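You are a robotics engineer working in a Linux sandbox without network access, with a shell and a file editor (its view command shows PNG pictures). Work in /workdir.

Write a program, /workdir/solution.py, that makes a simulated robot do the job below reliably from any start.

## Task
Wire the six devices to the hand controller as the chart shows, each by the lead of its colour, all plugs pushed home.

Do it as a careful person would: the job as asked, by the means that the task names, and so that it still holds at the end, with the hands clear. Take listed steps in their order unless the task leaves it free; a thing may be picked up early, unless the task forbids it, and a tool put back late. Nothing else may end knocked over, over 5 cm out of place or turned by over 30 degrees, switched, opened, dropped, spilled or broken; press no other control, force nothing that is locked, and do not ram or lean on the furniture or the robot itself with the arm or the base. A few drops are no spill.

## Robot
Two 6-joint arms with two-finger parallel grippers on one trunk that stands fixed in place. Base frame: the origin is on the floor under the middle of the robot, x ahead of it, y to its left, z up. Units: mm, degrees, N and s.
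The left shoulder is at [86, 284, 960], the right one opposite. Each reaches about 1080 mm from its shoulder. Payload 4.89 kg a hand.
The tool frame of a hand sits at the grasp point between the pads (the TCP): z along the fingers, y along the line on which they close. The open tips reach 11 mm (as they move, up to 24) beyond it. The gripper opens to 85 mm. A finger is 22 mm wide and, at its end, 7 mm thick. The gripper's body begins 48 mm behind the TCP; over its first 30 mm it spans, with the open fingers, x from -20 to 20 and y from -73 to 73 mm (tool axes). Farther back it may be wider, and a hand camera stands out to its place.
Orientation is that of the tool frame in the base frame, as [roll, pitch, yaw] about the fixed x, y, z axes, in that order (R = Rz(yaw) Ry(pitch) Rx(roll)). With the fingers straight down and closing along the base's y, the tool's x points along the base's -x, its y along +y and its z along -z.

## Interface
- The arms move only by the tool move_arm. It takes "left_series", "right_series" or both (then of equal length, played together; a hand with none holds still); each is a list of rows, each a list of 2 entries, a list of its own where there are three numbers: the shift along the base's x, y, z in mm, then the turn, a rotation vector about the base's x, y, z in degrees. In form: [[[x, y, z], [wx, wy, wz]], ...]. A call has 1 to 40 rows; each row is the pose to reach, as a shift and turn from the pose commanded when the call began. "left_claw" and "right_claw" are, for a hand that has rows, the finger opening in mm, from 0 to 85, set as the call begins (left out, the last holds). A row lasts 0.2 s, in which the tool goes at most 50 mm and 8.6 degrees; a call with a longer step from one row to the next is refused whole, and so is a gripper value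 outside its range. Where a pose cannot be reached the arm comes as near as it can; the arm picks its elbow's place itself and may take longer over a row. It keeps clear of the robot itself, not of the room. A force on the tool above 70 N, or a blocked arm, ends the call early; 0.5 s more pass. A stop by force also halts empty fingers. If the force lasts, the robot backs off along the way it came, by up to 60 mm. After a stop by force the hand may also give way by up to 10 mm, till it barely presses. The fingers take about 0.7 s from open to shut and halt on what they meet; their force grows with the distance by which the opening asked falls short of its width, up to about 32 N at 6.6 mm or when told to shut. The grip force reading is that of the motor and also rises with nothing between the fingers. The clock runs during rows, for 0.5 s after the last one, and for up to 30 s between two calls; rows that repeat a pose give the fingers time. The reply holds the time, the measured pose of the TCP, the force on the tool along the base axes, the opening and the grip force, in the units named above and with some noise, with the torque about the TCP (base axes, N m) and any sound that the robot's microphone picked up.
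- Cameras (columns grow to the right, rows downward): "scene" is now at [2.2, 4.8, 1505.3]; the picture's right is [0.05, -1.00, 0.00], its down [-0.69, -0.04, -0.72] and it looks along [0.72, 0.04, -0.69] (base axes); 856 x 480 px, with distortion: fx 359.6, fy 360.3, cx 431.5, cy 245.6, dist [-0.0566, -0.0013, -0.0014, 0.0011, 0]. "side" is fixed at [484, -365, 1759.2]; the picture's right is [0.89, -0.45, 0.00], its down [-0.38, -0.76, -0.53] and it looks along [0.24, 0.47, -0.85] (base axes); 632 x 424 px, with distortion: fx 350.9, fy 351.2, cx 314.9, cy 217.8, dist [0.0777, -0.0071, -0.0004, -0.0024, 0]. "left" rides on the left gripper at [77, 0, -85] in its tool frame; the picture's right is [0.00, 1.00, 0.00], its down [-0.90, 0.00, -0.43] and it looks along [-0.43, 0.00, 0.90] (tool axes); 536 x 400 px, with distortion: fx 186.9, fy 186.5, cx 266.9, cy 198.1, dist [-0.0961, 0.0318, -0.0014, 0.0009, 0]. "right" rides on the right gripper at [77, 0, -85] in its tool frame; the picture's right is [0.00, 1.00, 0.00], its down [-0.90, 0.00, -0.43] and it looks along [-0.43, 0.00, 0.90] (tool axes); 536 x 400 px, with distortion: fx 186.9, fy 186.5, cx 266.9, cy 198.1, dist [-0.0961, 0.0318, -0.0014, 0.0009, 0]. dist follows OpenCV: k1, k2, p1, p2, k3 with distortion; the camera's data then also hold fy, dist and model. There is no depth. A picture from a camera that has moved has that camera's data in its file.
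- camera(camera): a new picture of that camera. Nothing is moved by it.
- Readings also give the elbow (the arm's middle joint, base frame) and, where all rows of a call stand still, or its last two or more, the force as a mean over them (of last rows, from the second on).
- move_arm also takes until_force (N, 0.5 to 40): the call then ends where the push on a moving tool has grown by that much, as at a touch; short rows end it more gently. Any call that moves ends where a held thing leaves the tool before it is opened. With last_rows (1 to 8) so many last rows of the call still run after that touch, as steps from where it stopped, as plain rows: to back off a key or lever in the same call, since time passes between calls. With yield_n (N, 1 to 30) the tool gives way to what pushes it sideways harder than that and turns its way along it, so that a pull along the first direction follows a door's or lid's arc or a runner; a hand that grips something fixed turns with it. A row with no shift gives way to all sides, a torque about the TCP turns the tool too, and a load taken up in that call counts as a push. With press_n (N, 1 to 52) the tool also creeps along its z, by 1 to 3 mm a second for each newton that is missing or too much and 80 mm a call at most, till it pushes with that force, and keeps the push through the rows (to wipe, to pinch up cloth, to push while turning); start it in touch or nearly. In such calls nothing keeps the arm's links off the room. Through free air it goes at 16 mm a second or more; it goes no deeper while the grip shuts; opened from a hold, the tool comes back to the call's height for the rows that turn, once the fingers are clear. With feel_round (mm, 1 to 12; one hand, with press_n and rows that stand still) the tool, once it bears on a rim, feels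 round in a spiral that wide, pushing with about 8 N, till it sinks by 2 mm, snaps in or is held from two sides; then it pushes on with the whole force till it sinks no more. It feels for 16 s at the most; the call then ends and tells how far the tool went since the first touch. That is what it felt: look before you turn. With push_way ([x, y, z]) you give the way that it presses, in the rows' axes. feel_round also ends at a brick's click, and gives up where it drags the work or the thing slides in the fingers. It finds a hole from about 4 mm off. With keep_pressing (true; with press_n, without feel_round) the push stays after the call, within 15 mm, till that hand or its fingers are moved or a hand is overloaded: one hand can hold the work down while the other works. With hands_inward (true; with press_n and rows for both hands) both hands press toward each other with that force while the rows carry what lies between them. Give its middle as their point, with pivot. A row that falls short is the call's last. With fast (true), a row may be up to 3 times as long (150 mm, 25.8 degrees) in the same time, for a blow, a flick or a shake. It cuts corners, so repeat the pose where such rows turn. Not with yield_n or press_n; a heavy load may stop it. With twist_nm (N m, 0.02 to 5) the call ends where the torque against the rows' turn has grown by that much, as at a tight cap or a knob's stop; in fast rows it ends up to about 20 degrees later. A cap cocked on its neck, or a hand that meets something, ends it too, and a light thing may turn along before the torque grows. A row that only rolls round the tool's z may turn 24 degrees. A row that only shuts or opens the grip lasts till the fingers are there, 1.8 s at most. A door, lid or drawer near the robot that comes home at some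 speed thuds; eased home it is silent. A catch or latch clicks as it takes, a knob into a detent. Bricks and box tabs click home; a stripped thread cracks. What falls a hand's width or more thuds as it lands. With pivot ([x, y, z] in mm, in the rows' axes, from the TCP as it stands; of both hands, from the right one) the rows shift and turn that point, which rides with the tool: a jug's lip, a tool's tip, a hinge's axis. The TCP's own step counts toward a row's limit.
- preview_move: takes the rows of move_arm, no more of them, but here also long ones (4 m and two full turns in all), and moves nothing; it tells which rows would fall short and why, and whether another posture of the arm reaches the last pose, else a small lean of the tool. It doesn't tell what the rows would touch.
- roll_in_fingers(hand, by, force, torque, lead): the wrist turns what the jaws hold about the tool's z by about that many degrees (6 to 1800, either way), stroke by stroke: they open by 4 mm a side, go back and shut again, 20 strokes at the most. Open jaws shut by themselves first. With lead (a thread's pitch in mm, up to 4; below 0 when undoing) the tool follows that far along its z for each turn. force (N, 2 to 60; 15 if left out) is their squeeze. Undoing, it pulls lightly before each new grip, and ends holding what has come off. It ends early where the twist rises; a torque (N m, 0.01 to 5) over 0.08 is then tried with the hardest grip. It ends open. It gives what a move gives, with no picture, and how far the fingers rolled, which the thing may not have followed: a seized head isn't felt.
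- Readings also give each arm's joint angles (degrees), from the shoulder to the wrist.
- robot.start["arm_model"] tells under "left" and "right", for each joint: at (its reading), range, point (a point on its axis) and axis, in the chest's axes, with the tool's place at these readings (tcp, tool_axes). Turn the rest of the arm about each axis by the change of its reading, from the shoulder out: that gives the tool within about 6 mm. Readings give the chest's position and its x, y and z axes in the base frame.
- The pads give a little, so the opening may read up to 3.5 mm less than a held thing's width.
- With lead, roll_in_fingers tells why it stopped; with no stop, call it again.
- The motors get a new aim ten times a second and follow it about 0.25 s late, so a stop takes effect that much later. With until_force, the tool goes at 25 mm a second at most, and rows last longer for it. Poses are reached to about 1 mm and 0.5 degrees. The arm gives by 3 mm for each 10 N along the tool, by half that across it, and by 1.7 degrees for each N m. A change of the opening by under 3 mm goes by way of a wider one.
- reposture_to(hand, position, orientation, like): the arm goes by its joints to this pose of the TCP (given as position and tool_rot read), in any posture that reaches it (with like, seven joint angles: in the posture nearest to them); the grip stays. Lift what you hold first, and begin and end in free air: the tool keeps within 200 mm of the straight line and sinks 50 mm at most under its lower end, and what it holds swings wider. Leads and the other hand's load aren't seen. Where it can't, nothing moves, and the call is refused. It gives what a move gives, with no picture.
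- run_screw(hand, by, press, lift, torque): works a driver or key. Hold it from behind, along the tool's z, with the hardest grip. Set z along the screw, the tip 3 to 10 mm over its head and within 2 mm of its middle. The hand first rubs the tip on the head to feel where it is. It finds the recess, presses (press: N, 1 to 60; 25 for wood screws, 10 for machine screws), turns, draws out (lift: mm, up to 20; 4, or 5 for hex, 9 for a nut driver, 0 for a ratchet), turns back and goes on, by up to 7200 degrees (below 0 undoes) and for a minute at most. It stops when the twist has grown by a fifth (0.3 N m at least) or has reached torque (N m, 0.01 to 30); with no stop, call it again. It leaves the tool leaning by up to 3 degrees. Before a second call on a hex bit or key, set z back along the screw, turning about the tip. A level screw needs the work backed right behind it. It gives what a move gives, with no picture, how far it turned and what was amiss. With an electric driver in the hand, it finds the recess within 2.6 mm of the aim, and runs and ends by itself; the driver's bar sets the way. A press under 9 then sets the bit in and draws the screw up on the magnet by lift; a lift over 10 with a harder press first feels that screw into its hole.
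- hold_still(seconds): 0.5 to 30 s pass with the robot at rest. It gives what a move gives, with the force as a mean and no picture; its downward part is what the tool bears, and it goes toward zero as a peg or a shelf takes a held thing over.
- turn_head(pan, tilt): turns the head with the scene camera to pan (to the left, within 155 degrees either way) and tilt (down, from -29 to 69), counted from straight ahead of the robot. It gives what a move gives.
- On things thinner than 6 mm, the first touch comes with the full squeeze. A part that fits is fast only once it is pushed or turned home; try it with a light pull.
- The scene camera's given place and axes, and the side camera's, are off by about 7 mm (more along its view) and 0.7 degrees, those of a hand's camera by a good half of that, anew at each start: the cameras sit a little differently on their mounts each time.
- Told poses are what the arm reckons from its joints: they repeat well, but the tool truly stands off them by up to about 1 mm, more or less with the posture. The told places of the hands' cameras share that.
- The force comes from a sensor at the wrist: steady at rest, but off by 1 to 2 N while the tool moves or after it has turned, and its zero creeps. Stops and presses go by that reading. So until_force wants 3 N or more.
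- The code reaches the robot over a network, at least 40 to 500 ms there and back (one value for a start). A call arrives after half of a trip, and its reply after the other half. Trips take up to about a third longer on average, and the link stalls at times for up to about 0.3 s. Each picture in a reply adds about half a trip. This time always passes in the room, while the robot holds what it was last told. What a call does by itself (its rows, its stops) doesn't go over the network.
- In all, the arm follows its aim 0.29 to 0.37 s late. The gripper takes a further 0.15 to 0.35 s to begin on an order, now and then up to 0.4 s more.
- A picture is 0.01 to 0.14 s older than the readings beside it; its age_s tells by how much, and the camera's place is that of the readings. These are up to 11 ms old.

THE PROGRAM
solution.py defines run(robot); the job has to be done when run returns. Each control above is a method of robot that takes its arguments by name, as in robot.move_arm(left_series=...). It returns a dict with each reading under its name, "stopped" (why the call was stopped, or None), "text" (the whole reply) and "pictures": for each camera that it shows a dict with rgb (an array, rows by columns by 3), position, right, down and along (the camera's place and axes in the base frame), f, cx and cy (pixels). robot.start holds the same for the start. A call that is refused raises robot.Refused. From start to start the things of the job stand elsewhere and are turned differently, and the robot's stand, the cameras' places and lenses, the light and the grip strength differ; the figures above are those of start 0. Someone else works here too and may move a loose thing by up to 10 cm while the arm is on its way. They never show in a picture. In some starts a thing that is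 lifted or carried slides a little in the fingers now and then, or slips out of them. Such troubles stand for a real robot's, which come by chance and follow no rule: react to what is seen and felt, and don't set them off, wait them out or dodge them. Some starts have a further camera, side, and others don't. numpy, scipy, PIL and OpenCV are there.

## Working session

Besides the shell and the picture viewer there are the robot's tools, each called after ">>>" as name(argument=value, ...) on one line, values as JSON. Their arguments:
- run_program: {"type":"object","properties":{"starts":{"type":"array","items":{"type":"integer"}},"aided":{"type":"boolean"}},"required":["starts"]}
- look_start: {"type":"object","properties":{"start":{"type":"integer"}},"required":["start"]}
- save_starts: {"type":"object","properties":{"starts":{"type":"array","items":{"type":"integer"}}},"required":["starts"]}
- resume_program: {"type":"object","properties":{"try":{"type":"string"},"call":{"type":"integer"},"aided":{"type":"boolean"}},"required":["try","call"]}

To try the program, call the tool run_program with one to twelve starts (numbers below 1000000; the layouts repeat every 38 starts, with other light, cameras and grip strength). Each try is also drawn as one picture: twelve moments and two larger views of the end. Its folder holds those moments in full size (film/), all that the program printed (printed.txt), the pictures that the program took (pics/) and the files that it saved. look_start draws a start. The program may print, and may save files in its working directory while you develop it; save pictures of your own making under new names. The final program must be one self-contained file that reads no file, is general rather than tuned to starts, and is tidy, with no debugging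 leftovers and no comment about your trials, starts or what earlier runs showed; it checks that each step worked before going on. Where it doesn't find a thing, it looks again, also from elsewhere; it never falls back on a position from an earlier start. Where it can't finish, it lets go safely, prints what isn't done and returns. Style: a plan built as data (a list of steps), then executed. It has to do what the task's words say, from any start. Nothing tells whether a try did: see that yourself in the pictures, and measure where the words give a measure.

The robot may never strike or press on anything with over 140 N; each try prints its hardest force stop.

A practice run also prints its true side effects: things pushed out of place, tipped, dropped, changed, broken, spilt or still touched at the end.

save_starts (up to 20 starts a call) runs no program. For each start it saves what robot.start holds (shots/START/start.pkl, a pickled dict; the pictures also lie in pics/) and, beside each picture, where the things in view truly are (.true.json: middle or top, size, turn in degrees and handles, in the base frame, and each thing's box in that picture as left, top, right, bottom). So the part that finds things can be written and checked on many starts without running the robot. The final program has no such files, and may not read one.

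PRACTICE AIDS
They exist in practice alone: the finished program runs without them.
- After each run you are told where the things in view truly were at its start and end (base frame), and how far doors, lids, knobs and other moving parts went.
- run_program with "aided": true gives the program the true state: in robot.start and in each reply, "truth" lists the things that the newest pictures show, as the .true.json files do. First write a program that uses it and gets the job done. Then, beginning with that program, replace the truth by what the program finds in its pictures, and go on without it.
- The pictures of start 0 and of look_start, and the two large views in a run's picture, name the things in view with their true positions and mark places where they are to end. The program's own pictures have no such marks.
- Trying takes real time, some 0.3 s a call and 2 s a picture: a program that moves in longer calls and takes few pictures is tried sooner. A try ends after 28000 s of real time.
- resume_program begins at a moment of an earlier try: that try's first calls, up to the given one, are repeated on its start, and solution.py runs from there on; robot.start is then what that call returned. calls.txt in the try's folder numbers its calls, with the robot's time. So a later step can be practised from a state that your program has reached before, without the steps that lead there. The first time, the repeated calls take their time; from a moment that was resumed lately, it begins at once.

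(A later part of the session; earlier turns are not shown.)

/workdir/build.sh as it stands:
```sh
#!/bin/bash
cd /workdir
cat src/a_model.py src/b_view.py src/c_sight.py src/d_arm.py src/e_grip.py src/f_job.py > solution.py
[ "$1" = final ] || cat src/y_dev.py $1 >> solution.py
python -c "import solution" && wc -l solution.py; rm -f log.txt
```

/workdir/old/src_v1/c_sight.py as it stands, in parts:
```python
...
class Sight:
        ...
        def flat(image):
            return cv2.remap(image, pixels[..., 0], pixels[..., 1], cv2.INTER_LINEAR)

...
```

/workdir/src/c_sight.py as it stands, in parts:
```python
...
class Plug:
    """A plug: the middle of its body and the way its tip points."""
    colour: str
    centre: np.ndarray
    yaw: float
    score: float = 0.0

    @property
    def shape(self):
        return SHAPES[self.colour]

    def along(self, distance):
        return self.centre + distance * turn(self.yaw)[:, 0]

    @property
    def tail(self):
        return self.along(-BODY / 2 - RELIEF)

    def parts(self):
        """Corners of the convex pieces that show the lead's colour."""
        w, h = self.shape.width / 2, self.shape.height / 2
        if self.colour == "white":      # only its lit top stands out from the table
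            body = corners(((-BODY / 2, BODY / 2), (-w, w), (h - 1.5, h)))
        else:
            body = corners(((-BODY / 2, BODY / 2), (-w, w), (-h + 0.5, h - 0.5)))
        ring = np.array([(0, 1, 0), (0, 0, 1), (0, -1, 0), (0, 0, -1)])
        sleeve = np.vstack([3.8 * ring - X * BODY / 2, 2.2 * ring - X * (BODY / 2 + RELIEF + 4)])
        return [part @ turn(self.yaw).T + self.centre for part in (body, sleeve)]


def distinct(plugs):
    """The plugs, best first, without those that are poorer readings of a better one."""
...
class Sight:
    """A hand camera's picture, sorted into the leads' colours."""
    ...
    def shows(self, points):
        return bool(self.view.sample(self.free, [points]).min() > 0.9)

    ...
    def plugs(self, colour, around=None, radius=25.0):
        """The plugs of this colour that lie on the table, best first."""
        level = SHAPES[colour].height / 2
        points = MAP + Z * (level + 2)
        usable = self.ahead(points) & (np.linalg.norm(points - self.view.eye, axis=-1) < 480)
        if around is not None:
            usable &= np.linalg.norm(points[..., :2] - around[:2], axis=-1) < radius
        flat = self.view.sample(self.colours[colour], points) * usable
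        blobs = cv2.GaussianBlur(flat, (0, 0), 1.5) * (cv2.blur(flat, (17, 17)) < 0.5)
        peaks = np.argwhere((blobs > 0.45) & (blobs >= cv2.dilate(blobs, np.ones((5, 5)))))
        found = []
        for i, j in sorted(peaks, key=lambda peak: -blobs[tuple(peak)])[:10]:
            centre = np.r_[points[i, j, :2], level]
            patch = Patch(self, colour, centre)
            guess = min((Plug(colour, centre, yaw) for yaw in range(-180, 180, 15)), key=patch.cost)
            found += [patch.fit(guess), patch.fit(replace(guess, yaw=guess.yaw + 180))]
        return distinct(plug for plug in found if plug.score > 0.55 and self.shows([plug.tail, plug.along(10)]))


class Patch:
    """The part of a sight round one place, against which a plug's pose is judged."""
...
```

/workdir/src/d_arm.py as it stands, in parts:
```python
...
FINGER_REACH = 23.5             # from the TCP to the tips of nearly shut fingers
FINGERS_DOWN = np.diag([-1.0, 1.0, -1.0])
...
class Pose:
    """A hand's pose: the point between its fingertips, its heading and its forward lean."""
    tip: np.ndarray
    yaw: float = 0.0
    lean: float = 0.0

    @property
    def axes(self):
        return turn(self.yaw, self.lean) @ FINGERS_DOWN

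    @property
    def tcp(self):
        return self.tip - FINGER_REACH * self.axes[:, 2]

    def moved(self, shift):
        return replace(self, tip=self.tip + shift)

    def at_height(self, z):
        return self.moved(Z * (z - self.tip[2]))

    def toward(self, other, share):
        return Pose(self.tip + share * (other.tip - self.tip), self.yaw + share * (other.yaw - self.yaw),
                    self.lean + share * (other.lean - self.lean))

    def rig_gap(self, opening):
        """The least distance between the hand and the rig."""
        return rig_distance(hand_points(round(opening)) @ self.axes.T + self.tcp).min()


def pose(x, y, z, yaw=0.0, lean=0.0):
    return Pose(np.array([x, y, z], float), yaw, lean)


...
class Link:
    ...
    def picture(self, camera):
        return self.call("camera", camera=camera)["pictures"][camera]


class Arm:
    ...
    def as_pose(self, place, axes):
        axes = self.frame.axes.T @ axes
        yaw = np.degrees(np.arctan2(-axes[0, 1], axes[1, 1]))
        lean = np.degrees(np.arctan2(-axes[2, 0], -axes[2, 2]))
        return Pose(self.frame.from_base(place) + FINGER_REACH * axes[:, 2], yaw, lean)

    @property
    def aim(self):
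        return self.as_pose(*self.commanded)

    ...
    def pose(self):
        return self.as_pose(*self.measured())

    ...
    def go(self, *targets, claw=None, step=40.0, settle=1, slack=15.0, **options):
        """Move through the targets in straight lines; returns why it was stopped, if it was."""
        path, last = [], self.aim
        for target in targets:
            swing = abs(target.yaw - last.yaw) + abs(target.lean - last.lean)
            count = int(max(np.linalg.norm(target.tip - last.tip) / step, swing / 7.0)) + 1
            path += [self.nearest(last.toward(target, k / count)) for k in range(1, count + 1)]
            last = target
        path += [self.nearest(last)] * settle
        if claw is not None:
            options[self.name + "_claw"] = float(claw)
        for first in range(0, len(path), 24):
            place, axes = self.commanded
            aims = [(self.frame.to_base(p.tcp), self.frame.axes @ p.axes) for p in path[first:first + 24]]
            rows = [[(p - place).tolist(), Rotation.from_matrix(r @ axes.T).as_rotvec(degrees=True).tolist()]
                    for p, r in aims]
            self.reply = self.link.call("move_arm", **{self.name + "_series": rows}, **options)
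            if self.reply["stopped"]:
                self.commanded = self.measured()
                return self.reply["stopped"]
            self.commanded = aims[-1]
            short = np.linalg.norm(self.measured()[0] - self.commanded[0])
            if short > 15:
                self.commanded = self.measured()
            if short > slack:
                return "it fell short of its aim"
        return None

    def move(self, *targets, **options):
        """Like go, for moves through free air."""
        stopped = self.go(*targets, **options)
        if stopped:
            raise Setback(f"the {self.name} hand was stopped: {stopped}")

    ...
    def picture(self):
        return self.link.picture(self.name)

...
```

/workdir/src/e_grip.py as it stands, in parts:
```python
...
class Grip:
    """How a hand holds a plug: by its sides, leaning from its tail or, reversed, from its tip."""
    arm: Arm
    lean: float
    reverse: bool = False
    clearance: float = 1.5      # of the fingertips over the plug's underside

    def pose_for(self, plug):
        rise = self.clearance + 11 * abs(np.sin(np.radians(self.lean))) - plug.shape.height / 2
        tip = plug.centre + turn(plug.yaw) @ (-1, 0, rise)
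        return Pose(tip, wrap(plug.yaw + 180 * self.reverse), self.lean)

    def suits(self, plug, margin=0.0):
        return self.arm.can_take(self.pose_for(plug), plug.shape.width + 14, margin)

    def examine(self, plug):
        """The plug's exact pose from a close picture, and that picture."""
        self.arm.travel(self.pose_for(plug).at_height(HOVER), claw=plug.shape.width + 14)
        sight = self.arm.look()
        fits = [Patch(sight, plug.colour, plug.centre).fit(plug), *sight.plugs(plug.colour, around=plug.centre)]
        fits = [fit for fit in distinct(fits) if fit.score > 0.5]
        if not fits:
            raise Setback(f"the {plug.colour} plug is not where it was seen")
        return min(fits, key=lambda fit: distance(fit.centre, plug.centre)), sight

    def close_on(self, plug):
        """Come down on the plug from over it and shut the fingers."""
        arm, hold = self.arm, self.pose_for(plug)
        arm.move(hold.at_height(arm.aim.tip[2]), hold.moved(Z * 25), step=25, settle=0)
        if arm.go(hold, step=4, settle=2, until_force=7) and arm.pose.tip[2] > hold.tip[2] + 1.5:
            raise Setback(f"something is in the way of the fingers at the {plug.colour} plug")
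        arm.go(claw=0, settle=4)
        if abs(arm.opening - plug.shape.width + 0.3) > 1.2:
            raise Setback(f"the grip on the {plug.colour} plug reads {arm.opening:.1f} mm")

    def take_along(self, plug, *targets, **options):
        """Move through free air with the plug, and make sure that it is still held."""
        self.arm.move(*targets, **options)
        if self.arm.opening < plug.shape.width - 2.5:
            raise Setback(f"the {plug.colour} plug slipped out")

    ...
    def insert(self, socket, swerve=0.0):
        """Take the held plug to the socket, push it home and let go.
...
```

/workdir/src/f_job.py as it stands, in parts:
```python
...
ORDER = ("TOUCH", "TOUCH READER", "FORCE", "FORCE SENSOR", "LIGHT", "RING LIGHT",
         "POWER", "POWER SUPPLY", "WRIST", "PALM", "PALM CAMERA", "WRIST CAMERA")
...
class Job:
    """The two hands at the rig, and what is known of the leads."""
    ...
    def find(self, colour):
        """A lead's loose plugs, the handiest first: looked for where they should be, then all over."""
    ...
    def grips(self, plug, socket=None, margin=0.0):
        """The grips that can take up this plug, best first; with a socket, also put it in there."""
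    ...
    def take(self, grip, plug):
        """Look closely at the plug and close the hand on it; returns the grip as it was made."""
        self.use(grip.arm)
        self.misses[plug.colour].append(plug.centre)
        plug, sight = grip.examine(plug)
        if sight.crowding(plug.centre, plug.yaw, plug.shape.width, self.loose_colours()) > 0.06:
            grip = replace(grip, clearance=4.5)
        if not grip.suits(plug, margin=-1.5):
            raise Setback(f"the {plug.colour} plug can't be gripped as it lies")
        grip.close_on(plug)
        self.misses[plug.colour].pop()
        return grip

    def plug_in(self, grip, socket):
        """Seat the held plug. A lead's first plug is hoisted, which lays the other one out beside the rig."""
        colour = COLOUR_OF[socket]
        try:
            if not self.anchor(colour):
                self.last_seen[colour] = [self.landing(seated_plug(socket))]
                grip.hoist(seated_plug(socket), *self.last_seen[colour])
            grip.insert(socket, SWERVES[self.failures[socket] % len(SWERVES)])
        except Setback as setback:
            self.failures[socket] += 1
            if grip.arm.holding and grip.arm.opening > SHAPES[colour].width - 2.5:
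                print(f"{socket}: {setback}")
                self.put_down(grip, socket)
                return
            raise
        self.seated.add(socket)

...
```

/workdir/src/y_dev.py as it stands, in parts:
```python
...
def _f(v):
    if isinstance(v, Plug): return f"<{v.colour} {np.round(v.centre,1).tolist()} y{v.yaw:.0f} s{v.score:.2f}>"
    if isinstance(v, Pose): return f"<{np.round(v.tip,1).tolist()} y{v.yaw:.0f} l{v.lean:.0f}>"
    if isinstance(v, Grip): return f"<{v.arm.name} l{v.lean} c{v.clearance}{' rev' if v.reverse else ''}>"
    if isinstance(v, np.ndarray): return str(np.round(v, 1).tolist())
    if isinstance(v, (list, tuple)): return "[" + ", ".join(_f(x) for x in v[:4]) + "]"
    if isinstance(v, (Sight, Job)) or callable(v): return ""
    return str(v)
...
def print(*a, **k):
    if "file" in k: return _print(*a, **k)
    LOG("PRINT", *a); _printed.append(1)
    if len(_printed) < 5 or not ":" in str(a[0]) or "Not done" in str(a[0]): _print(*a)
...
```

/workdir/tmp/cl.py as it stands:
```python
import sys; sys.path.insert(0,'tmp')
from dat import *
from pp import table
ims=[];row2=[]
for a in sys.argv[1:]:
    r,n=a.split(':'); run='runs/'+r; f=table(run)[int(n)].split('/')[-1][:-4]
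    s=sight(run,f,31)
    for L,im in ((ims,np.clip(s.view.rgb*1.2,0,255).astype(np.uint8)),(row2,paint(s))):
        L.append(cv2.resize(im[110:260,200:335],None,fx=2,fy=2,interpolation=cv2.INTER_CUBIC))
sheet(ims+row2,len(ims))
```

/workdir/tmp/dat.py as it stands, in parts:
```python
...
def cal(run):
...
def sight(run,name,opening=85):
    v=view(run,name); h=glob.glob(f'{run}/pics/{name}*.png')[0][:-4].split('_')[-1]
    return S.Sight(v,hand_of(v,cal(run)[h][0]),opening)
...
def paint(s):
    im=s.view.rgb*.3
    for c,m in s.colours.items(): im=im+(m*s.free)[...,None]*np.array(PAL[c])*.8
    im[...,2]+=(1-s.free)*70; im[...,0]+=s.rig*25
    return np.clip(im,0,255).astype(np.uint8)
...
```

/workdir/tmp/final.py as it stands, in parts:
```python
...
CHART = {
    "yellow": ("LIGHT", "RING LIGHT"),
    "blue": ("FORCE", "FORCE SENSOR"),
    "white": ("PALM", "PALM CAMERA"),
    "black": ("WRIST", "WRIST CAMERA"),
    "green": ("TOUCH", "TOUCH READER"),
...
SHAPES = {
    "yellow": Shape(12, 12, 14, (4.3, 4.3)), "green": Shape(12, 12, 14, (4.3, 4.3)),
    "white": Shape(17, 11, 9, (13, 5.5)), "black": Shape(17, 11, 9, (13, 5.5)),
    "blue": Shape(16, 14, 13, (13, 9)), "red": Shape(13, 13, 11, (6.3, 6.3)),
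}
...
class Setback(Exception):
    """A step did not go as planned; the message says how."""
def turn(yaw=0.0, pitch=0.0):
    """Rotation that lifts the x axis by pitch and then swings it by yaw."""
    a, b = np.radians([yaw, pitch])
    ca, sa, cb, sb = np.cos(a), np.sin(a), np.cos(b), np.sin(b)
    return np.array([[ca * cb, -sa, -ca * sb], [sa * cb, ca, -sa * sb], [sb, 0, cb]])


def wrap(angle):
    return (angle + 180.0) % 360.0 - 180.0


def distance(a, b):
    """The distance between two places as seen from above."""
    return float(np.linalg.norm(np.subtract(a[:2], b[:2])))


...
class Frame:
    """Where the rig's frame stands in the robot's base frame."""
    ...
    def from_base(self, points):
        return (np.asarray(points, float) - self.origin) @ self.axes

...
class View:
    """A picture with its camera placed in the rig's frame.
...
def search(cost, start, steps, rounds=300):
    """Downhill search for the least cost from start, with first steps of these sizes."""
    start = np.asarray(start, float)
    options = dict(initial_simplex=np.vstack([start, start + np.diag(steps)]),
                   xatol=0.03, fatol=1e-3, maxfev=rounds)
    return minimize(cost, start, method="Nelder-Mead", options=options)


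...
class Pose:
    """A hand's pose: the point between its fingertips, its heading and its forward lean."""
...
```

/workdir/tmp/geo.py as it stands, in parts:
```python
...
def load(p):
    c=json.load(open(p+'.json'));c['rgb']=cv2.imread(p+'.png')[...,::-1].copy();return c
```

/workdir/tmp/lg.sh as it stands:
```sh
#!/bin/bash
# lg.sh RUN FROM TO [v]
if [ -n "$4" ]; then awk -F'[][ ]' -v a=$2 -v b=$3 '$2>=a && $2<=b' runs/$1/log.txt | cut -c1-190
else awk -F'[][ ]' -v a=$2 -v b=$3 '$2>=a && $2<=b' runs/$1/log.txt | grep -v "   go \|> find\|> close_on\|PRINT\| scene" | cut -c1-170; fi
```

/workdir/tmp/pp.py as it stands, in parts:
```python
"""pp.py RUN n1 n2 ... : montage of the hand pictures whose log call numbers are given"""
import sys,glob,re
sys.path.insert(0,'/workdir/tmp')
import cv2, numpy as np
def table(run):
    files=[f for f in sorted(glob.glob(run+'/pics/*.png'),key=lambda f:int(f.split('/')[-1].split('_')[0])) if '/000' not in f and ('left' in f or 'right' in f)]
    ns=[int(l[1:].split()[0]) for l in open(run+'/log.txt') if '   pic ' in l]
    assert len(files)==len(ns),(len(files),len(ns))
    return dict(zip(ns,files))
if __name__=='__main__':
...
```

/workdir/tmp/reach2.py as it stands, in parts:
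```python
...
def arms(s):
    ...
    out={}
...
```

```bash
cd /workdir && python - <<'EOF'
def sub(path, a, b):
    s=open(path).read(); assert s.count(a)==1,(path,a,s.count(a)); open(path,'w').write(s.replace(a,b))
C='src/c_sight.py'
sub(C,'''    score: float = 0.0

    @property
    def shape(self):
        return SHAPES[self.colour]
''','''    score: float = 0.0
    on_edge: bool = False       # standing on its narrow side

    @property
    def shape(self):
        shape = SHAPES[self.colour]
        return replace(shape, width=shape.height, height=shape.width) if self.on_edge else shape

    def rolled(self):
        """The plug a quarter turn about its length further, lying on the table."""
        return replace(self, centre=np.r_[self.centre[:2], self.shape.width / 2], on_edge=not self.on_edge)
''')
sub(C,'''            found += [patch.fit(guess), patch.fit(replace(guess, yaw=guess.yaw + 180))]
''','''            found += patch.readings(guess) + patch.readings(replace(guess, yaw=guess.yaw + 180))
''')
s=open(C).read()
s+='''
    def readings(self, guess):
        """The fit of a plug and, where that looks different, of the same plug rolled onto its next side."""
        fit = self.fit(guess)
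        if abs(fit.shape.width - fit.shape.height) < 4 or fit.score < 0.25:
            return [fit]
        return [replace(plug, score=plug.score - 0.05 * plug.on_edge) for plug in (fit, self.fit(fit.rolled()))]
'''
open(C,'w').write(s)
sub('src/e_grip.py','''        fits = [Patch(sight, plug.colour, plug.centre).fit(plug), *sight.plugs(plug.colour, around=plug.centre)]
''','''        fits = Patch(sight, plug.colour, plug.centre).readings(plug) + sight.plugs(plug.colour, around=plug.centre)
''')
sub('tmp/dat.py','; im[...,0]+=s.rig*25','')
EOF
./build.sh; cat > tmp/ev2.py <<'EOF'
"""ev2.py RUNGLOB colour.. : every hand picture: found plugs vs truth"""
import sys; sys.path.insert(0,'tmp')
from dat import *
from pp import table
for run in sorted(glob.glob('runs/'+sys.argv[1])):
    T=table(run); D=pickle.load(open(run+'/data.pkl','rb')); C=cal(run)
    for n,h,(tip,yaw,lean),op,tr in D:
        if n<20 or 26<n<44 or n>460: continue
        close=tip[2]<100
        want=[(c,p,y) for c,p,y in tr if c in sys.argv[2:] and p[2]<20 and np.linalg.norm(p[:2]-tip[:2])<(25 if close else 170)]
        if not want: continue
        s=S.Sight(S.View(load(T[n][:-4]),*C[h]),S.Pose(tip,yaw,lean),op)
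        for c,p,y in want:
            if not s.shows([p]): continue
            F=s.plugs(c,around=p)
            f=min(F,key=lambda f:S.distance(f.centre,p)) if F else None
            print(run[5:],n,'close' if close else 'far  ',c,'z%.1f'%p[2], 'MISSED' if f is None else 'd%.1f dyaw%.0f s%.2f %s'%(S.distance(f.centre,p),S.wrap(f.yaw-y),f.score,'EDGE'*f.on_edge))
EOF
time python tmp/ev2.py '014_*' white black > tmp/ev2.txt; wc -l tmp/ev2.txt; grep -v "start5 [2-9][0-9][0-9] " tmp/ev2.txt | grep "EDGE\|MISS"; echo; grep "start5 [2-9][0-9][0-9] " tmp/ev2.txt | grep close;  grep "start5 [2-9][0-9][0-9] " tmp/ev2.txt | grep far | head -20
```

```text
1294 solution.py
233 tmp/ev2.txt
014_start2 22 far   white z4.6 d4.3 dyaw-4 s0.82 EDGE
014_start34 46 far   black z3.6 d2.1 dyaw-1 s0.82 EDGE
014_start34 155 far   black z3.6 d2.9 dyaw-0 s0.81 EDGE
014_start34 155 far   black z3.6 d3.0 dyaw-0 s0.83 EDGE
014_start34 188 far   black z3.6 d2.2 dyaw-2 s0.61 EDGE
014_start34 188 far   black z3.6 d3.7 dyaw-1 s0.83 EDGE
014_start34 233 far   black z3.6 d3.8 dyaw-0 s0.84 EDGE
014_start34 254 far   black z3.6 d2.0 dyaw-1 s0.72 EDGE
014_start34 254 far   black z3.6 d3.5 dyaw-1 s0.79 EDGE
014_start34 272 far   black z3.6 d2.0 dyaw-2 s0.81 EDGE
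014_start34 334 far   black z3.6 d0.9 dyaw1 s0.81 EDGE
014_start5 94 far   white z7.7 d0.5 dyaw-131 s0.73 EDGE
014_start5 94 far   white z7.7 d1.5 dyaw-159 s0.81 EDGE
014_start5 115 far   white z7.7 d1.5 dyaw-16 s0.85 EDGE
014_start5 115 far   white z7.7 d1.5 dyaw156 s0.80 EDGE
014_start8 136 far   white z4.8 d4.8 dyaw-5 s0.78 EDGE
014_start8 260 close white z4.8 d2.3 dyaw-1 s0.65 EDGE

014_start5 217 close black z4.1 d1.3 dyaw-0 s0.91 
014_start5 255 close white z7.7 MISSED
014_start5 277 close white z7.7 d1.5 dyaw157 s0.64 EDGE
014_start5 299 close white z7.7 d1.5 dyaw156 s0.59 EDGE
014_start5 348 close white z7.7 d1.5 dyaw101 s0.80 EDGE
014_start5 375 close white z7.7 MISSED
014_start5 397 close white z7.7 d2.0 dyaw108 s0.80 EDGE
014_start5 424 close white z7.7 MISSED
014_start5 215 far   black z4.1 d1.3 dyaw-1 s0.89 
014_start5 215 far   black z4.1 d1.0 dyaw-0 s0.87 
014_start5 237 far   white z7.7 d1.3 dyaw165 s0.82 EDGE
014_start5 237 far   white z7.7 d0.8 dyaw157 s0.68 EDGE
014_start5 241 far   white z7.7 d1.2 dyaw-15 s0.75 EDGE
014_start5 241 far   white z7.7 d1.3 dyaw156 s0.72 EDGE
014_start5 243 far   white z7.7 d1.5 dyaw-16 s0.69 EDGE
014_start5 243 far   white z7.7 d1.7 dyaw156 s0.74 EDGE
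014_start5 248 far   black z4.1 d2.3 dyaw-0 s0.86 
014_start5 259 far   white z7.7 d1.0 dyaw-15 s0.80 EDGE
014_start5 259 far   white z7.7 d1.6 dyaw157 s0.77 EDGE
014_start5 261 far   white z7.7 d1.0 dyaw-15 s0.79 EDGE
014_start5 261 far   white z7.7 d1.4 dyaw157 s0.72 EDGE
014_start5 263 far   white z7.7 d1.6 dyaw-15 s0.74 EDGE
014_start5 263 far   white z7.7 d1.5 dyaw156 s0.71 EDGE
014_start5 270 far   black z4.1 d1.5 dyaw0 s0.87 
014_start5 281 far   white z7.7 d1.2 dyaw-15 s0.77 EDGE
014_start5 281 far   white z7.7 d1.4 dyaw157 s0.75 EDGE
014_start5 283 far   white z7.7 d1.1 dyaw-17 s0.74 EDGE
014_start5 283 far   white z7.7 d1.5 dyaw156 s0.76 EDGE
real	1m12.156s
user	1m1.169s
sys	0m0.318s
```

```bash
cd /workdir && grep "close white" tmp/ev2.txt | grep -v start5; grep "close black" tmp/ev2.txt | awk '{print $8}' | tr '\n' ' '; python tmp/cl.py 014_start8:260 014_start5:255 014_start5:277 014_start5:375 014_start5:348 014_start0:$(grep "start0.*close white" tmp/ev2.txt | tail -1 | awk '{print $2}')
```

```text
014_start0 239 close white z4.7 d1.2 dyaw-0 s0.86 
014_start0 261 close white z4.7 d1.8 dyaw0 s0.69 
014_start2 249 close white z4.6 d1.4 dyaw0 s0.76 
014_start2 270 close white z6.6 d2.7 dyaw-1 s0.79 
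014_start3 236 close white z4.9 d1.5 dyaw-0 s0.87 
014_start3 257 close white z6.9 d1.2 dyaw-0 s0.86 
014_start34 296 close white z4.5 d1.2 dyaw1 s0.84 
014_start34 317 close white z6.5 d1.8 dyaw-1 s0.85 
014_start8 260 close white z4.8 d2.3 dyaw-1 s0.65 EDGE
014_start8 281 close white z7.8 d1.1 dyaw-0 s0.83 
s0.92 s0.85 s0.89 s0.88 s0.92 s0.89 s0.86 s0.93 s0.91 s0.89 s0.84 
```

View /workdir/tmp/a.png

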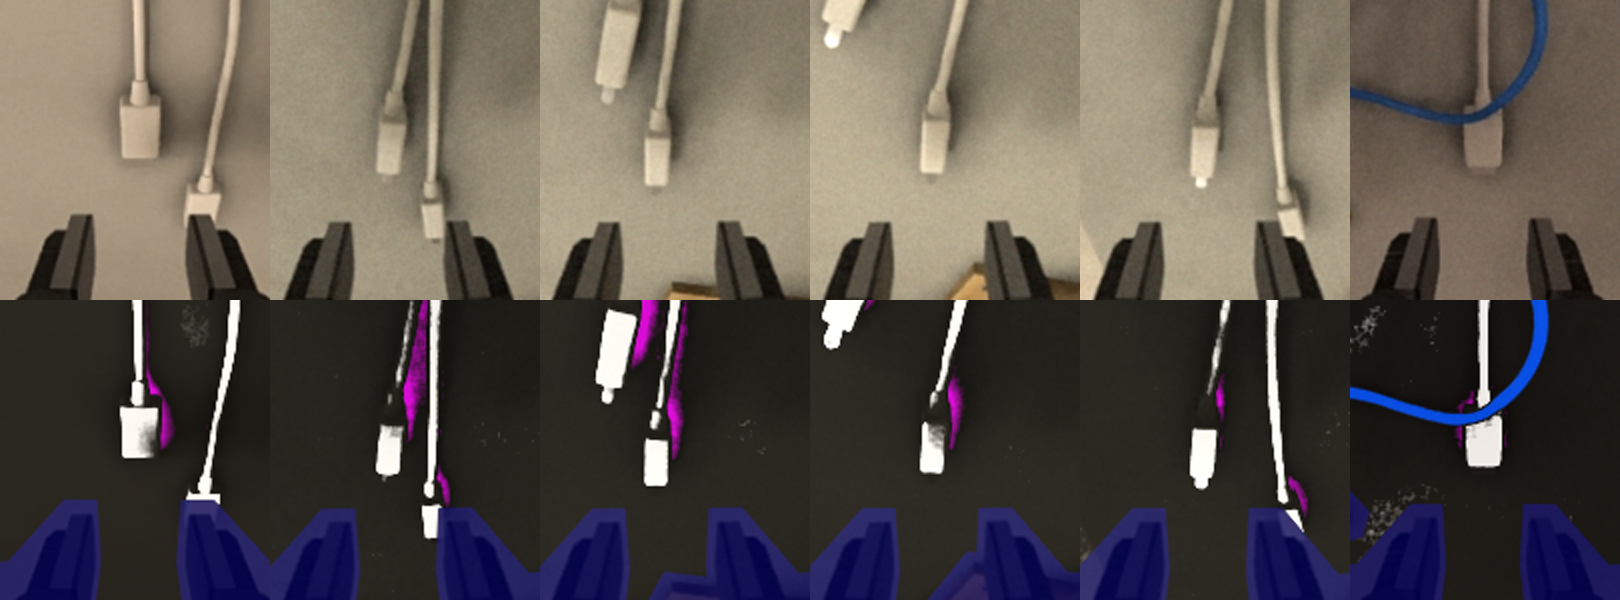

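```bash
cd /workdir && cat > tmp/pq.py <<'EOF'
"""pq.py RUNGLOB 'regex' [k] : k-th hand picture after each log line that matches"""
import sys,glob,re
sys.path.insert(0,'/workdir/tmp')
import cv2, numpy as np
from pp import table
ims=[]
for pat in sys.argv[2].split(';'):
  for run in sorted(glob.glob('runs/'+sys.argv[1])):
    T=table(run); L=open(run+'/log.txt').read().split('\n'); k=int(sys.argv[3]) if len(sys.argv)>3 else 0
    for i,l in enumerate(L):
        if re.search(pat,l):
            P=[int(x[1:].split()[0]) for x in (L[i:] if k>=0 else L[:i]) if '   pic ' in x]; n=P[k]
            im=cv2.imread(T[n])[:250,70:470]; im=np.clip(im*(150/np.median(im)),0,255).astype(np.uint8); cv2.putText(im,f'{run[14:]}:{n}',(5,15),0,.5,(0,0,255),1); ims.append(im); break
cols=4; n=len(ims); ims+=[ims[0]*0]*cols
cv2.imwrite('tmp/a.png',np.vstack([np.hstack(ims[i:i+cols]) for i in range(0,n,cols)]))
EOF
python tmp/pq.py '014_*' 'fill PALM CAMERA 0;fill WRIST CAMERA 0'; grep -h -A6 "fill WRIST CAMERA 0" runs/014_*/log.txt | grep "< find"
```

```text
[279 725] < find [<black [-102.9, -195.5, 5.5] y-70 s0.89>]
[288 692] < find [<black [-117.2, -184.6, 5.5] y-74 s0.81>]
[275 730] < find [<black [-99.8, -193.8, 5.5] y-70 s0.87>]
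[334 826] < find [<black [-89.9, -184.3, 5.5] y-67 s0.79>]
[724 1439] < find [<black [-108.7, -183.4, 5.5] y-70 s0.87>]
[298 746] < find [<black [-157.9, -258.3, 5.5] y-88 s0.71>]
```

View /workdir/tmp/a.png

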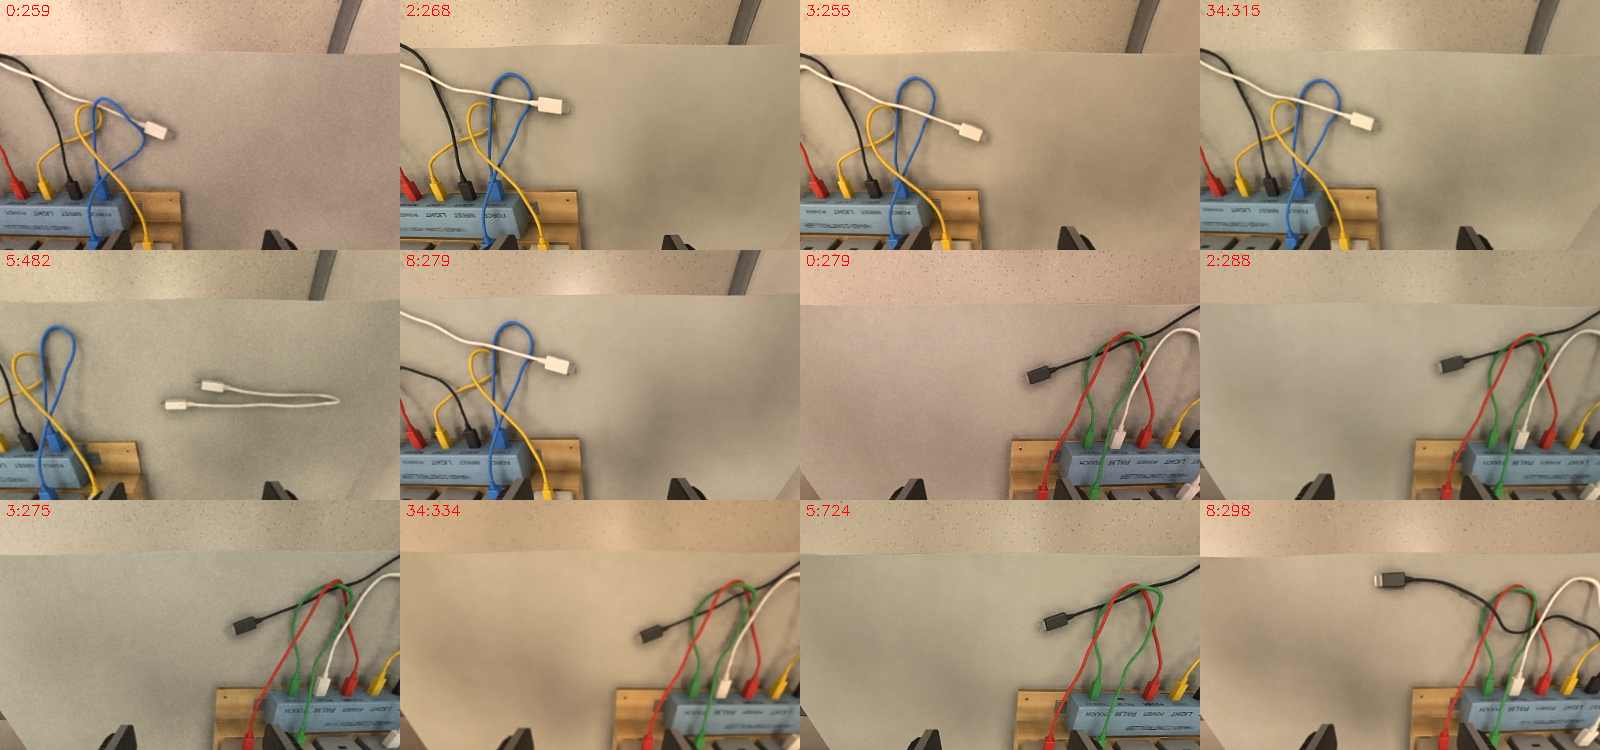

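```bash
cd /workdir && cat src/z_exp.py; grep CAL runs/014_start5/log.txt; sed -n 231,235p runs/014_start5/calls.txt; tmp/lg.sh 014_start5 228 237 v
```

```text
def setup(robot, cal):
    job = Job(robot)
    for h, v in cal.items():
        a = job.arms[h]; a.frame = Frame(np.array(v[:3]), v[3]); a.mount = np.array(v[4:])
    return job
def show(a, tag):
    print(tag, _f(a.pose), "F", _f(a.force), "w", a.opening, (a.reply["stopped"] or "")[:100], a.heard, a.reply["clock"])
def _run(robot):
    job = setup(robot, {"left": [790.1000502987868, 49.36192851106523, 740.6778156228282, -0.16443044777884347, 3.455101315834514, 2.209816484740997, -2.938247167920428, -0.2038057712425976, 0.05779219080242988, -0.24190689885369504]})
    a = job.arms["left"]; show(a, "start")
    T = pose(24, 190, 84.3, 0, 20)
    def err(tag): print(tag, _f(a.pose.tip - T.tip), round(a.pose.yaw, 2), round(a.pose.lean - 20, 2))
    for d in (X, -X/5, Y, -Y, Z, -Z):
        a.go(T.moved(-d * 15), step=8, settle=0); a.go(T, step=8, settle=2); err(_f(d))
        a.go(settle=5); err("    later")
    g = Grip(a, 20); home = g.pose_for(seated_plug("RING LIGHT"))
    for off in ((0, 3, 0), (0, 0, -3.5), (0, -2, 3)):
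        a.go(home.moved(-X * 22 + off), step=5, settle=2)
        a.go(home.moved(X * 12 + off), step=2, until_force=8); show(a, "touch")
        a.go(settle=2, press_n=18, feel_round=5, push_way=(a.frame.axes @ X).tolist()); show(a, "feel"); print(a.reply["text"].splitlines()[-1][:250])
        for k in range(3):
            a.go(a.aim.moved(-X * 1.5), settle=2); show(a, "  tug")
        a.go(home.moved(-X * 22), step=2, settle=2); show(a, "out")
[019 25] CAL left [839.1577187541155, 0.7614651875733409, 740.3386797951042, -0.07447893023681439, 2.01185152655096, 0.5407617986573041, 5.046753774435803, 0.0619213340510805, 0.2758953689954769, 0.31916199569760867]
[043 61] CAL right [838.8228524215617, 0.1193026949151301, 740.8728550373764, -0.030320578611299335, -2.863228783141849, 0.19680513151064313, -3.164026448224428, -0.3079696463415299, -0.6025135708116932, -0.21105219391740104]
231 548.9 s move_arm
232 550.2 s move_arm
233 551.5 s move_arm
234 552.7 s move_arm
235 557.0 s move_arm
[228 544]    go r <[-15.2, 68.5, 31.5] y0 l20> F [-0.5, -0.0, -0.3] w 16.8 {'until_force': 17} the force on the tool ch heard: snap
[229 546]    go r <[-15.1, 68.5, 31.4] y0 l20> F [-2.6, 0.2, 0.4] w 16.8 {} 
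[230 547]    go r <[-15.2, 68.5, 31.2] y0 l21> F [5.7, 1.7, -0.9] w 16.8 {} 
[231 549]    go r <[-15.2, 68.5, 31.4] y0 l20> F [-0.8, -0.7, -0.5] w 16.8 {'until_force': 12} the force on the tool ch
[231 549] < is_fast True
[232 550]    go r <[-15.0, 68.4, 31.6] y0 l20> F [-0.1, -0.3, -0.1] w 29.9 {'claw': 29.8} 
[233 552] == fill PALM 0
[233 552] > find  white
[237 560]    pic left <[59.7, 447.3, 174.7] y0 l15> w 85.1
```

```bash
cd /workdir && python - <<'EOF'
def sub(path, a, b):
    s=open(path).read(); assert s.count(a)==1,(path,a,s.count(a)); open(path,'w').write(s.replace(a,b))
C,D,E,F,YD='src/c_sight.py','src/d_arm.py','src/e_grip.py','src/f_job.py','src/y_dev.py'
sub(D,'''    """A hand's pose: the point between its fingertips, its heading and its forward lean."""
    tip: np.ndarray
    yaw: float = 0.0
    lean: float = 0.0

    @property
    def axes(self):
        return turn(self.yaw, self.lean) @ FINGERS_DOWN
''','''    """A hand's pose: the point between its fingertips, its heading, its forward lean and its tilt to the right."""
    tip: np.ndarray
    yaw: float = 0.0
    lean: float = 0.0
    tilt: float = 0.0

    @property
    def angles(self):
        return np.array([self.yaw, self.lean, self.tilt])

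    @property
    def axes(self):
        return Rotation.from_euler("ZXY", (self.yaw, self.tilt, -self.lean), degrees=True).as_matrix() @ FINGERS_DOWN
''')
sub(D,'''        return Pose(self.tip + share * (other.tip - self.tip), self.yaw + share * (other.yaw - self.yaw),
                    self.lean + share * (other.lean - self.lean))
''','''        return Pose(self.tip + share * (other.tip - self.tip), *(self.angles + share * (other.angles - self.angles)))
''')
sub(D,'''        yaw = np.degrees(np.arctan2(-axes[0, 1], axes[1, 1]))
        lean = np.degrees(np.arctan2(-axes[2, 0], -axes[2, 2]))
        return Pose(self.frame.from_base(place) + FINGER_REACH * axes[:, 2], yaw, lean)
''','''        yaw, tilt, back = Rotation.from_matrix(axes @ FINGERS_DOWN).as_euler("ZXY", degrees=True)
        return Pose(self.frame.from_base(place) + FINGER_REACH * axes[:, 2], yaw, -back, tilt)
''')
sub(D,'swing = abs(target.yaw - last.yaw) + abs(target.lean - last.lean)','swing = abs(target.angles - last.angles).sum()')
sub(E,'''    clearance: float = 1.5      # of the fingertips over the plug's underside
''','''    clearance: float = 1.5      # of the fingertips over the plug's underside
    on_edge: bool = False       # the plug stood on its narrow side
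''')
sub(E,'''    def examine(self, plug):
''','''    def holds(self, colour):
        shape = SHAPES[colour]
        return self.arm.holding and self.arm.opening > (shape.height if self.on_edge else shape.width) - 2.5

    def examine(self, plug):
''')
sub(E,'''        fits = [fit for fit in distinct(fits) if fit.score > 0.5]
''','''        fits = [fit.flat() for fit in distinct(fits) if fit.score > (0.35 if distance(fit.centre, plug.centre) < 6 else 0.5)]
''')
sub(E,'''        """Come down on the plug from over it and shut the fingers."""
''','''        """Come down on the plug from over it and shut the fingers; returns the grip as it was made."""
''')
sub(E,'''        if abs(arm.opening - plug.shape.width + 0.3) > 1.2:
            raise Setback(f"the grip on the {plug.colour} plug reads {arm.opening:.1f} mm")
''','''        for on_edge, width in ((False, plug.shape.width), (True, plug.shape.height)):
            if abs(arm.opening - width) < 1.0:
                return replace(self, on_edge=on_edge)
        raise Setback(f"the grip on the {plug.colour} plug reads {arm.opening:.1f} mm")
''')
sub(E,'if self.arm.opening < plug.shape.width - 2.5:','if not self.holds(plug.colour):')
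sub(C,'''    def along(self, distance):
''','''    def flat(self):
        return self.rolled() if self.on_edge else self

    def along(self, distance):
''')
sub(C,'''        return distinct(plug for plug in found if plug.score > 0.55 and self.shows([plug.tail, plug.along(10)]))
''','''        found = [plug for plug in found if plug.score > 0.55 and self.shows([plug.tail, plug.along(10)])]
        return [plug.flat() for plug in distinct(found)]
''')
sub(F,'''        grip.close_on(plug)
        self.misses[plug.colour].pop()
''','''        grip = grip.close_on(plug)
        self.misses[plug.colour].pop()
''')
sub(F,'if grip.arm.holding and grip.arm.opening > SHAPES[colour].width - 2.5:','if grip.holds(colour):')
sub(YD,'''l{v.lean:.0f}>"''','''l{v.lean:.0f}{' t%.0f' % v.tilt if abs(v.tilt) > 2 else ''}>"''')
sub(YD,'''{' rev' if v.reverse else ''}>"''','''{' rev' if v.reverse else ''}{' EDGE' if v.on_edge else ''}>"''')
EOF
grep -h "'claw': 0}" runs/014_*/log.txt runs/012_*/log.txt | sed 's/.* w \([0-9.]*\) .*/\1/' | sort -n | uniq -c | tr '\n' ';'
cat > src/z_base.py <<'EOF'

def setup(robot, cal, seated=(), **seen):
    job = Job(robot)
    for h, v in cal.items():
        a = job.arms[h]; a.frame = Frame(np.array(v[:3]), v[3]); a.mount = np.array(v[4:])
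    job.seated = set(seated)
    for c in CHART: job.side[c] = 1 if c in ("blue", "green", "white") else -1
    job.last_seen = {c: [np.array([*p, 0.])] for c, p in seen.items()}
    job.working = min(job.arms.values(), key=lambda a: a.pose.tip[2])
    return job
def show(a, tag):
    print(tag, _f(a.pose), "F", _f(a.force), "w", a.opening, (a.reply["stopped"] or "")[:60])
EOF
cat > tmp/cal.py <<'EOF'
import sys
print("CAL = {"+", ".join('"%s": %s'%(l.split()[3],l.split(' ',4)[4].strip()) for l in open(f'/workdir/runs/{sys.argv[1]}/log.txt') if ' CAL ' in l)+"}")
EOF
(cat src/z_base.py; python tmp/cal.py 014_start5; cat <<'EOF'
def tip_over(grip, plug, way):
    arm = grip.arm
    high = arm.aim.moved(Z * 5)
    arm.go(claw=arm.opening + 8, settle=3); arm.move(high, step=3); arm.go(claw=0, settle=3); show(arm, "high")
    rolled = replace(high, tilt=50 * way)
    arm.move(high.moved(Z * 25), rolled.moved(Z * 25), step=15, settle=2); show(arm, "rolled"); arm.picture(); arm.link.picture("scene")
    arm.go(rolled, step=2, until_force=4); show(arm, "down"); arm.picture()
    arm.go(arm.aim.moved(Z * 2), claw=arm.opening + 6, settle=4); show(arm, "open"); arm.picture()
    away = arm.aim.moved(-25 * arm.aim.axes[:, 2] * (1, 1, 0.3))
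    arm.go(away, step=5); arm.picture()
    arm.move(replace(away.at_height(80)), replace(away.at_height(100), tilt=0))
def _run(robot):
    job = setup(robot, CAL, ORDER[:9], white=(-60, 390))
    plugs = job.find("white"); plug = plugs[0]
    grip = job.take(next(job.grips(plug)), plug); show(grip.arm, "took " + _f(grip))
    tip_over(grip, plug, 1)
    print(_f(job.find("white")))
EOF
) > src/z_exp.py; ./build.sh src/z_exp.py
```

```text
      1 1.9;      3 2.1;      2 2.3;      1 2.4;      2 2.8;      2 3.1;      1 3.2;      1 3.3;      1 10.8;      1 11.2;      4 11.3;      8 11.8;     23 11.9;     47 12.0;      7 12.1;      1 12.3;      1 12.4;      8 12.8;     17 12.9;      1 13.1;     28 13.2;     27 13.3;      1 13.6;      1 13.7;      1 15.7;      6 15.9;     11 16.0;     12 16.1;      1 16.4;      2 16.6;      3 16.7;     23 16.8;      6 17.0;     13 17.1;      9 17.2;      1 17.5;      2 17.8;      4 18.5;1338 solution.py
```

>>> resume_program(try="014_start5", call=233, aided=true)

```text
start 5: the program ran to its end; ended at 604 s after 27 calls; force stops 0; side effects: none; picture: runs/015_start5/film.png
truly, at the start (base frame, mm): yellow lead middle [876.0, -400.0, 744.0]; yellow plug middle [954.0, -361.0, 746.0], turned -68.0 degrees; yellow plug middle [1018.0, -372.0, 746.0], turned -68.0 degrees; blue lead middle [751.0, 345.0, 743.0]; blue plug middle [832.0, 304.0, 747.0], turned -104.0 degrees; blue plug middle [893.0, 324.0, 747.0], turned -104.0 degrees; white lead middle [771.0, 439.0, 744.0]; white plug middle [863.0, 426.0, 746.0], turned -84.0 degrees; white plug middle [906.0, 467.0, 745.0], turned -93.0 degrees; black lead middle [867.0, -368.0, 742.0]; black plug middle [929.0, -300.0, 745.0], turned -52.0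 degrees; black plug middle [986.0, -297.0, 745.0], turned -52.0 degrees; green lead middle [752.0, 417.0, 744.0]; green plug middle [828.0, 370.0, 746.0], turned -107.0 degrees; green plug middle [894.0, 388.0, 746.0], turned -108.0 degrees; red lead middle [817.0, -472.0, 742.0]
truly, at the end (base frame, mm): yellow lead middle [768.0, 113.0, 778.0]; yellow plug middle [827.0, 23.0, 772.0], turned -90.0 degrees; yellow plug middle [891.0, 190.0, 825.0], turned -90.0 degrees; blue lead middle [753.0, 135.0, 772.0]; blue plug middle [827.0, 115.0, 772.0], turned -90.0 degrees; blue plug middle [891.0, 114.0, 825.0], turned -90.0 degrees; white lead middle [764.0, 496.0, 742.0]; white plug middle [736.0, 406.0, 745.0], turned 178.0 degrees; white plug middle [800.0, 359.0, 745.0], turned -173.0 degrees; black lead middle [702.0, -10.0, 748.0]; black plug middle [825.0, 69.0, 772.0], turned -90.0 degrees; black plug middle [730.0, -184.0, 745.0], turned -160.0 degrees; green lead middle [758.0, -95.0, 773.0]; green plug middle [827.0, -115.0, 772.0], turned -90.0 degrees; green plug middle [891.0, -114.0, 825.0], turned -90.0 degrees; red lead middle [755.0, -111.0, 780.0]
took <left l20 c4.5 EDGE> <[-72.1, 402.7, 8.9] y90 l20> F [-0.1, -0.1, 0.4] w 11.3 
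high <[-72.0, 402.8, 14.0] y90 l20> F [-0.2, -0.1, -0.6] w 10.8 
rolled <[-96.6, 403.1, 38.8] y90 l20 t50> F [2.9, -1.3, 2.5] w 10.8 
down <[-96.5, 402.9, 13.4] y90 l20 t50> F [0.0, -0.3, 0.9] w 10.8 
open <[-96.6, 403.0, 15.3] y90 l20 t50> F [-0.2, 0.1, -0.1] w 16.8 
[<white [-104.7, 405.4, 5.5] y-92 s0.81>, <white [-40.4, 358.1, 5.5] y-83 s0.82>]
clock 603.3 calls 27
```

```bash
cd /workdir && tmp/lg.sh 015_start5 0 40 | cut -c1-160; python tmp/pp.py 015_start5 $(grep "   pic" runs/015_start5/log.txt | awk -F'[][ ]' '{print $2+0}' | tail -6)
```

```text
[004 560]    pic left <[-44.7, 389.9, 174.9] y0 l5> w 85.1
[004 560] < find [<white [-72.8, 405.3, 5.5] y-90 s0.74>, <white [-45.6, 357.8, 5.5] y-78 s0.80>]
[004 560] > examine <left l20 c1.5> <white [-72.8, 405.3, 5.5] y-90 s0.74>
[006 566]    pic left <[-73.1, 406.3, 64.9] y-90 l20> w 30.8
[006 566]       true white [-71.6, 404.7, 7.7] -74.9
[006 566] < examine [<white [-72.2, 403.7, 5.5] y90 s0.65>, ]
[010 578] < close_on <left l20 c4.5 EDGE>
[015 586]    pic left <[-96.6, 403.1, 38.8] y90 l20 t50> w 10.8
[015 586]       true white [-100.7, 405.6, 34.7] -89.9
[018 591]    pic left <[-96.5, 402.9, 13.4] y90 l20 t50> w 10.8
[018 591]       true white [-100.7, 405.6, 9.7] -89.9
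[020 593]    pic left <[-96.6, 403.0, 15.3] y90 l20 t50> w 16.8
[020 593]       true white [-103.7, 404.6, 4.7] -91.9
[022 595]    pic left <[-97.8, 395.7, 19.7] y90 l20 t50> w 16.8
[022 595]       true white [-103.7, 404.6, 4.7] -91.9
[026 603]    pic left <[-44.2, 381.6, 175.2] y0 l5> w 85.1
[026 603]       true white [-39.6, 357.7, 4.7] -82.9
[026 603] < find [<white [-104.7, 405.4, 5.5] y-92 s0.81>, <white [-40.4, 358.1, 5.5] y-83 s0.82>]
```

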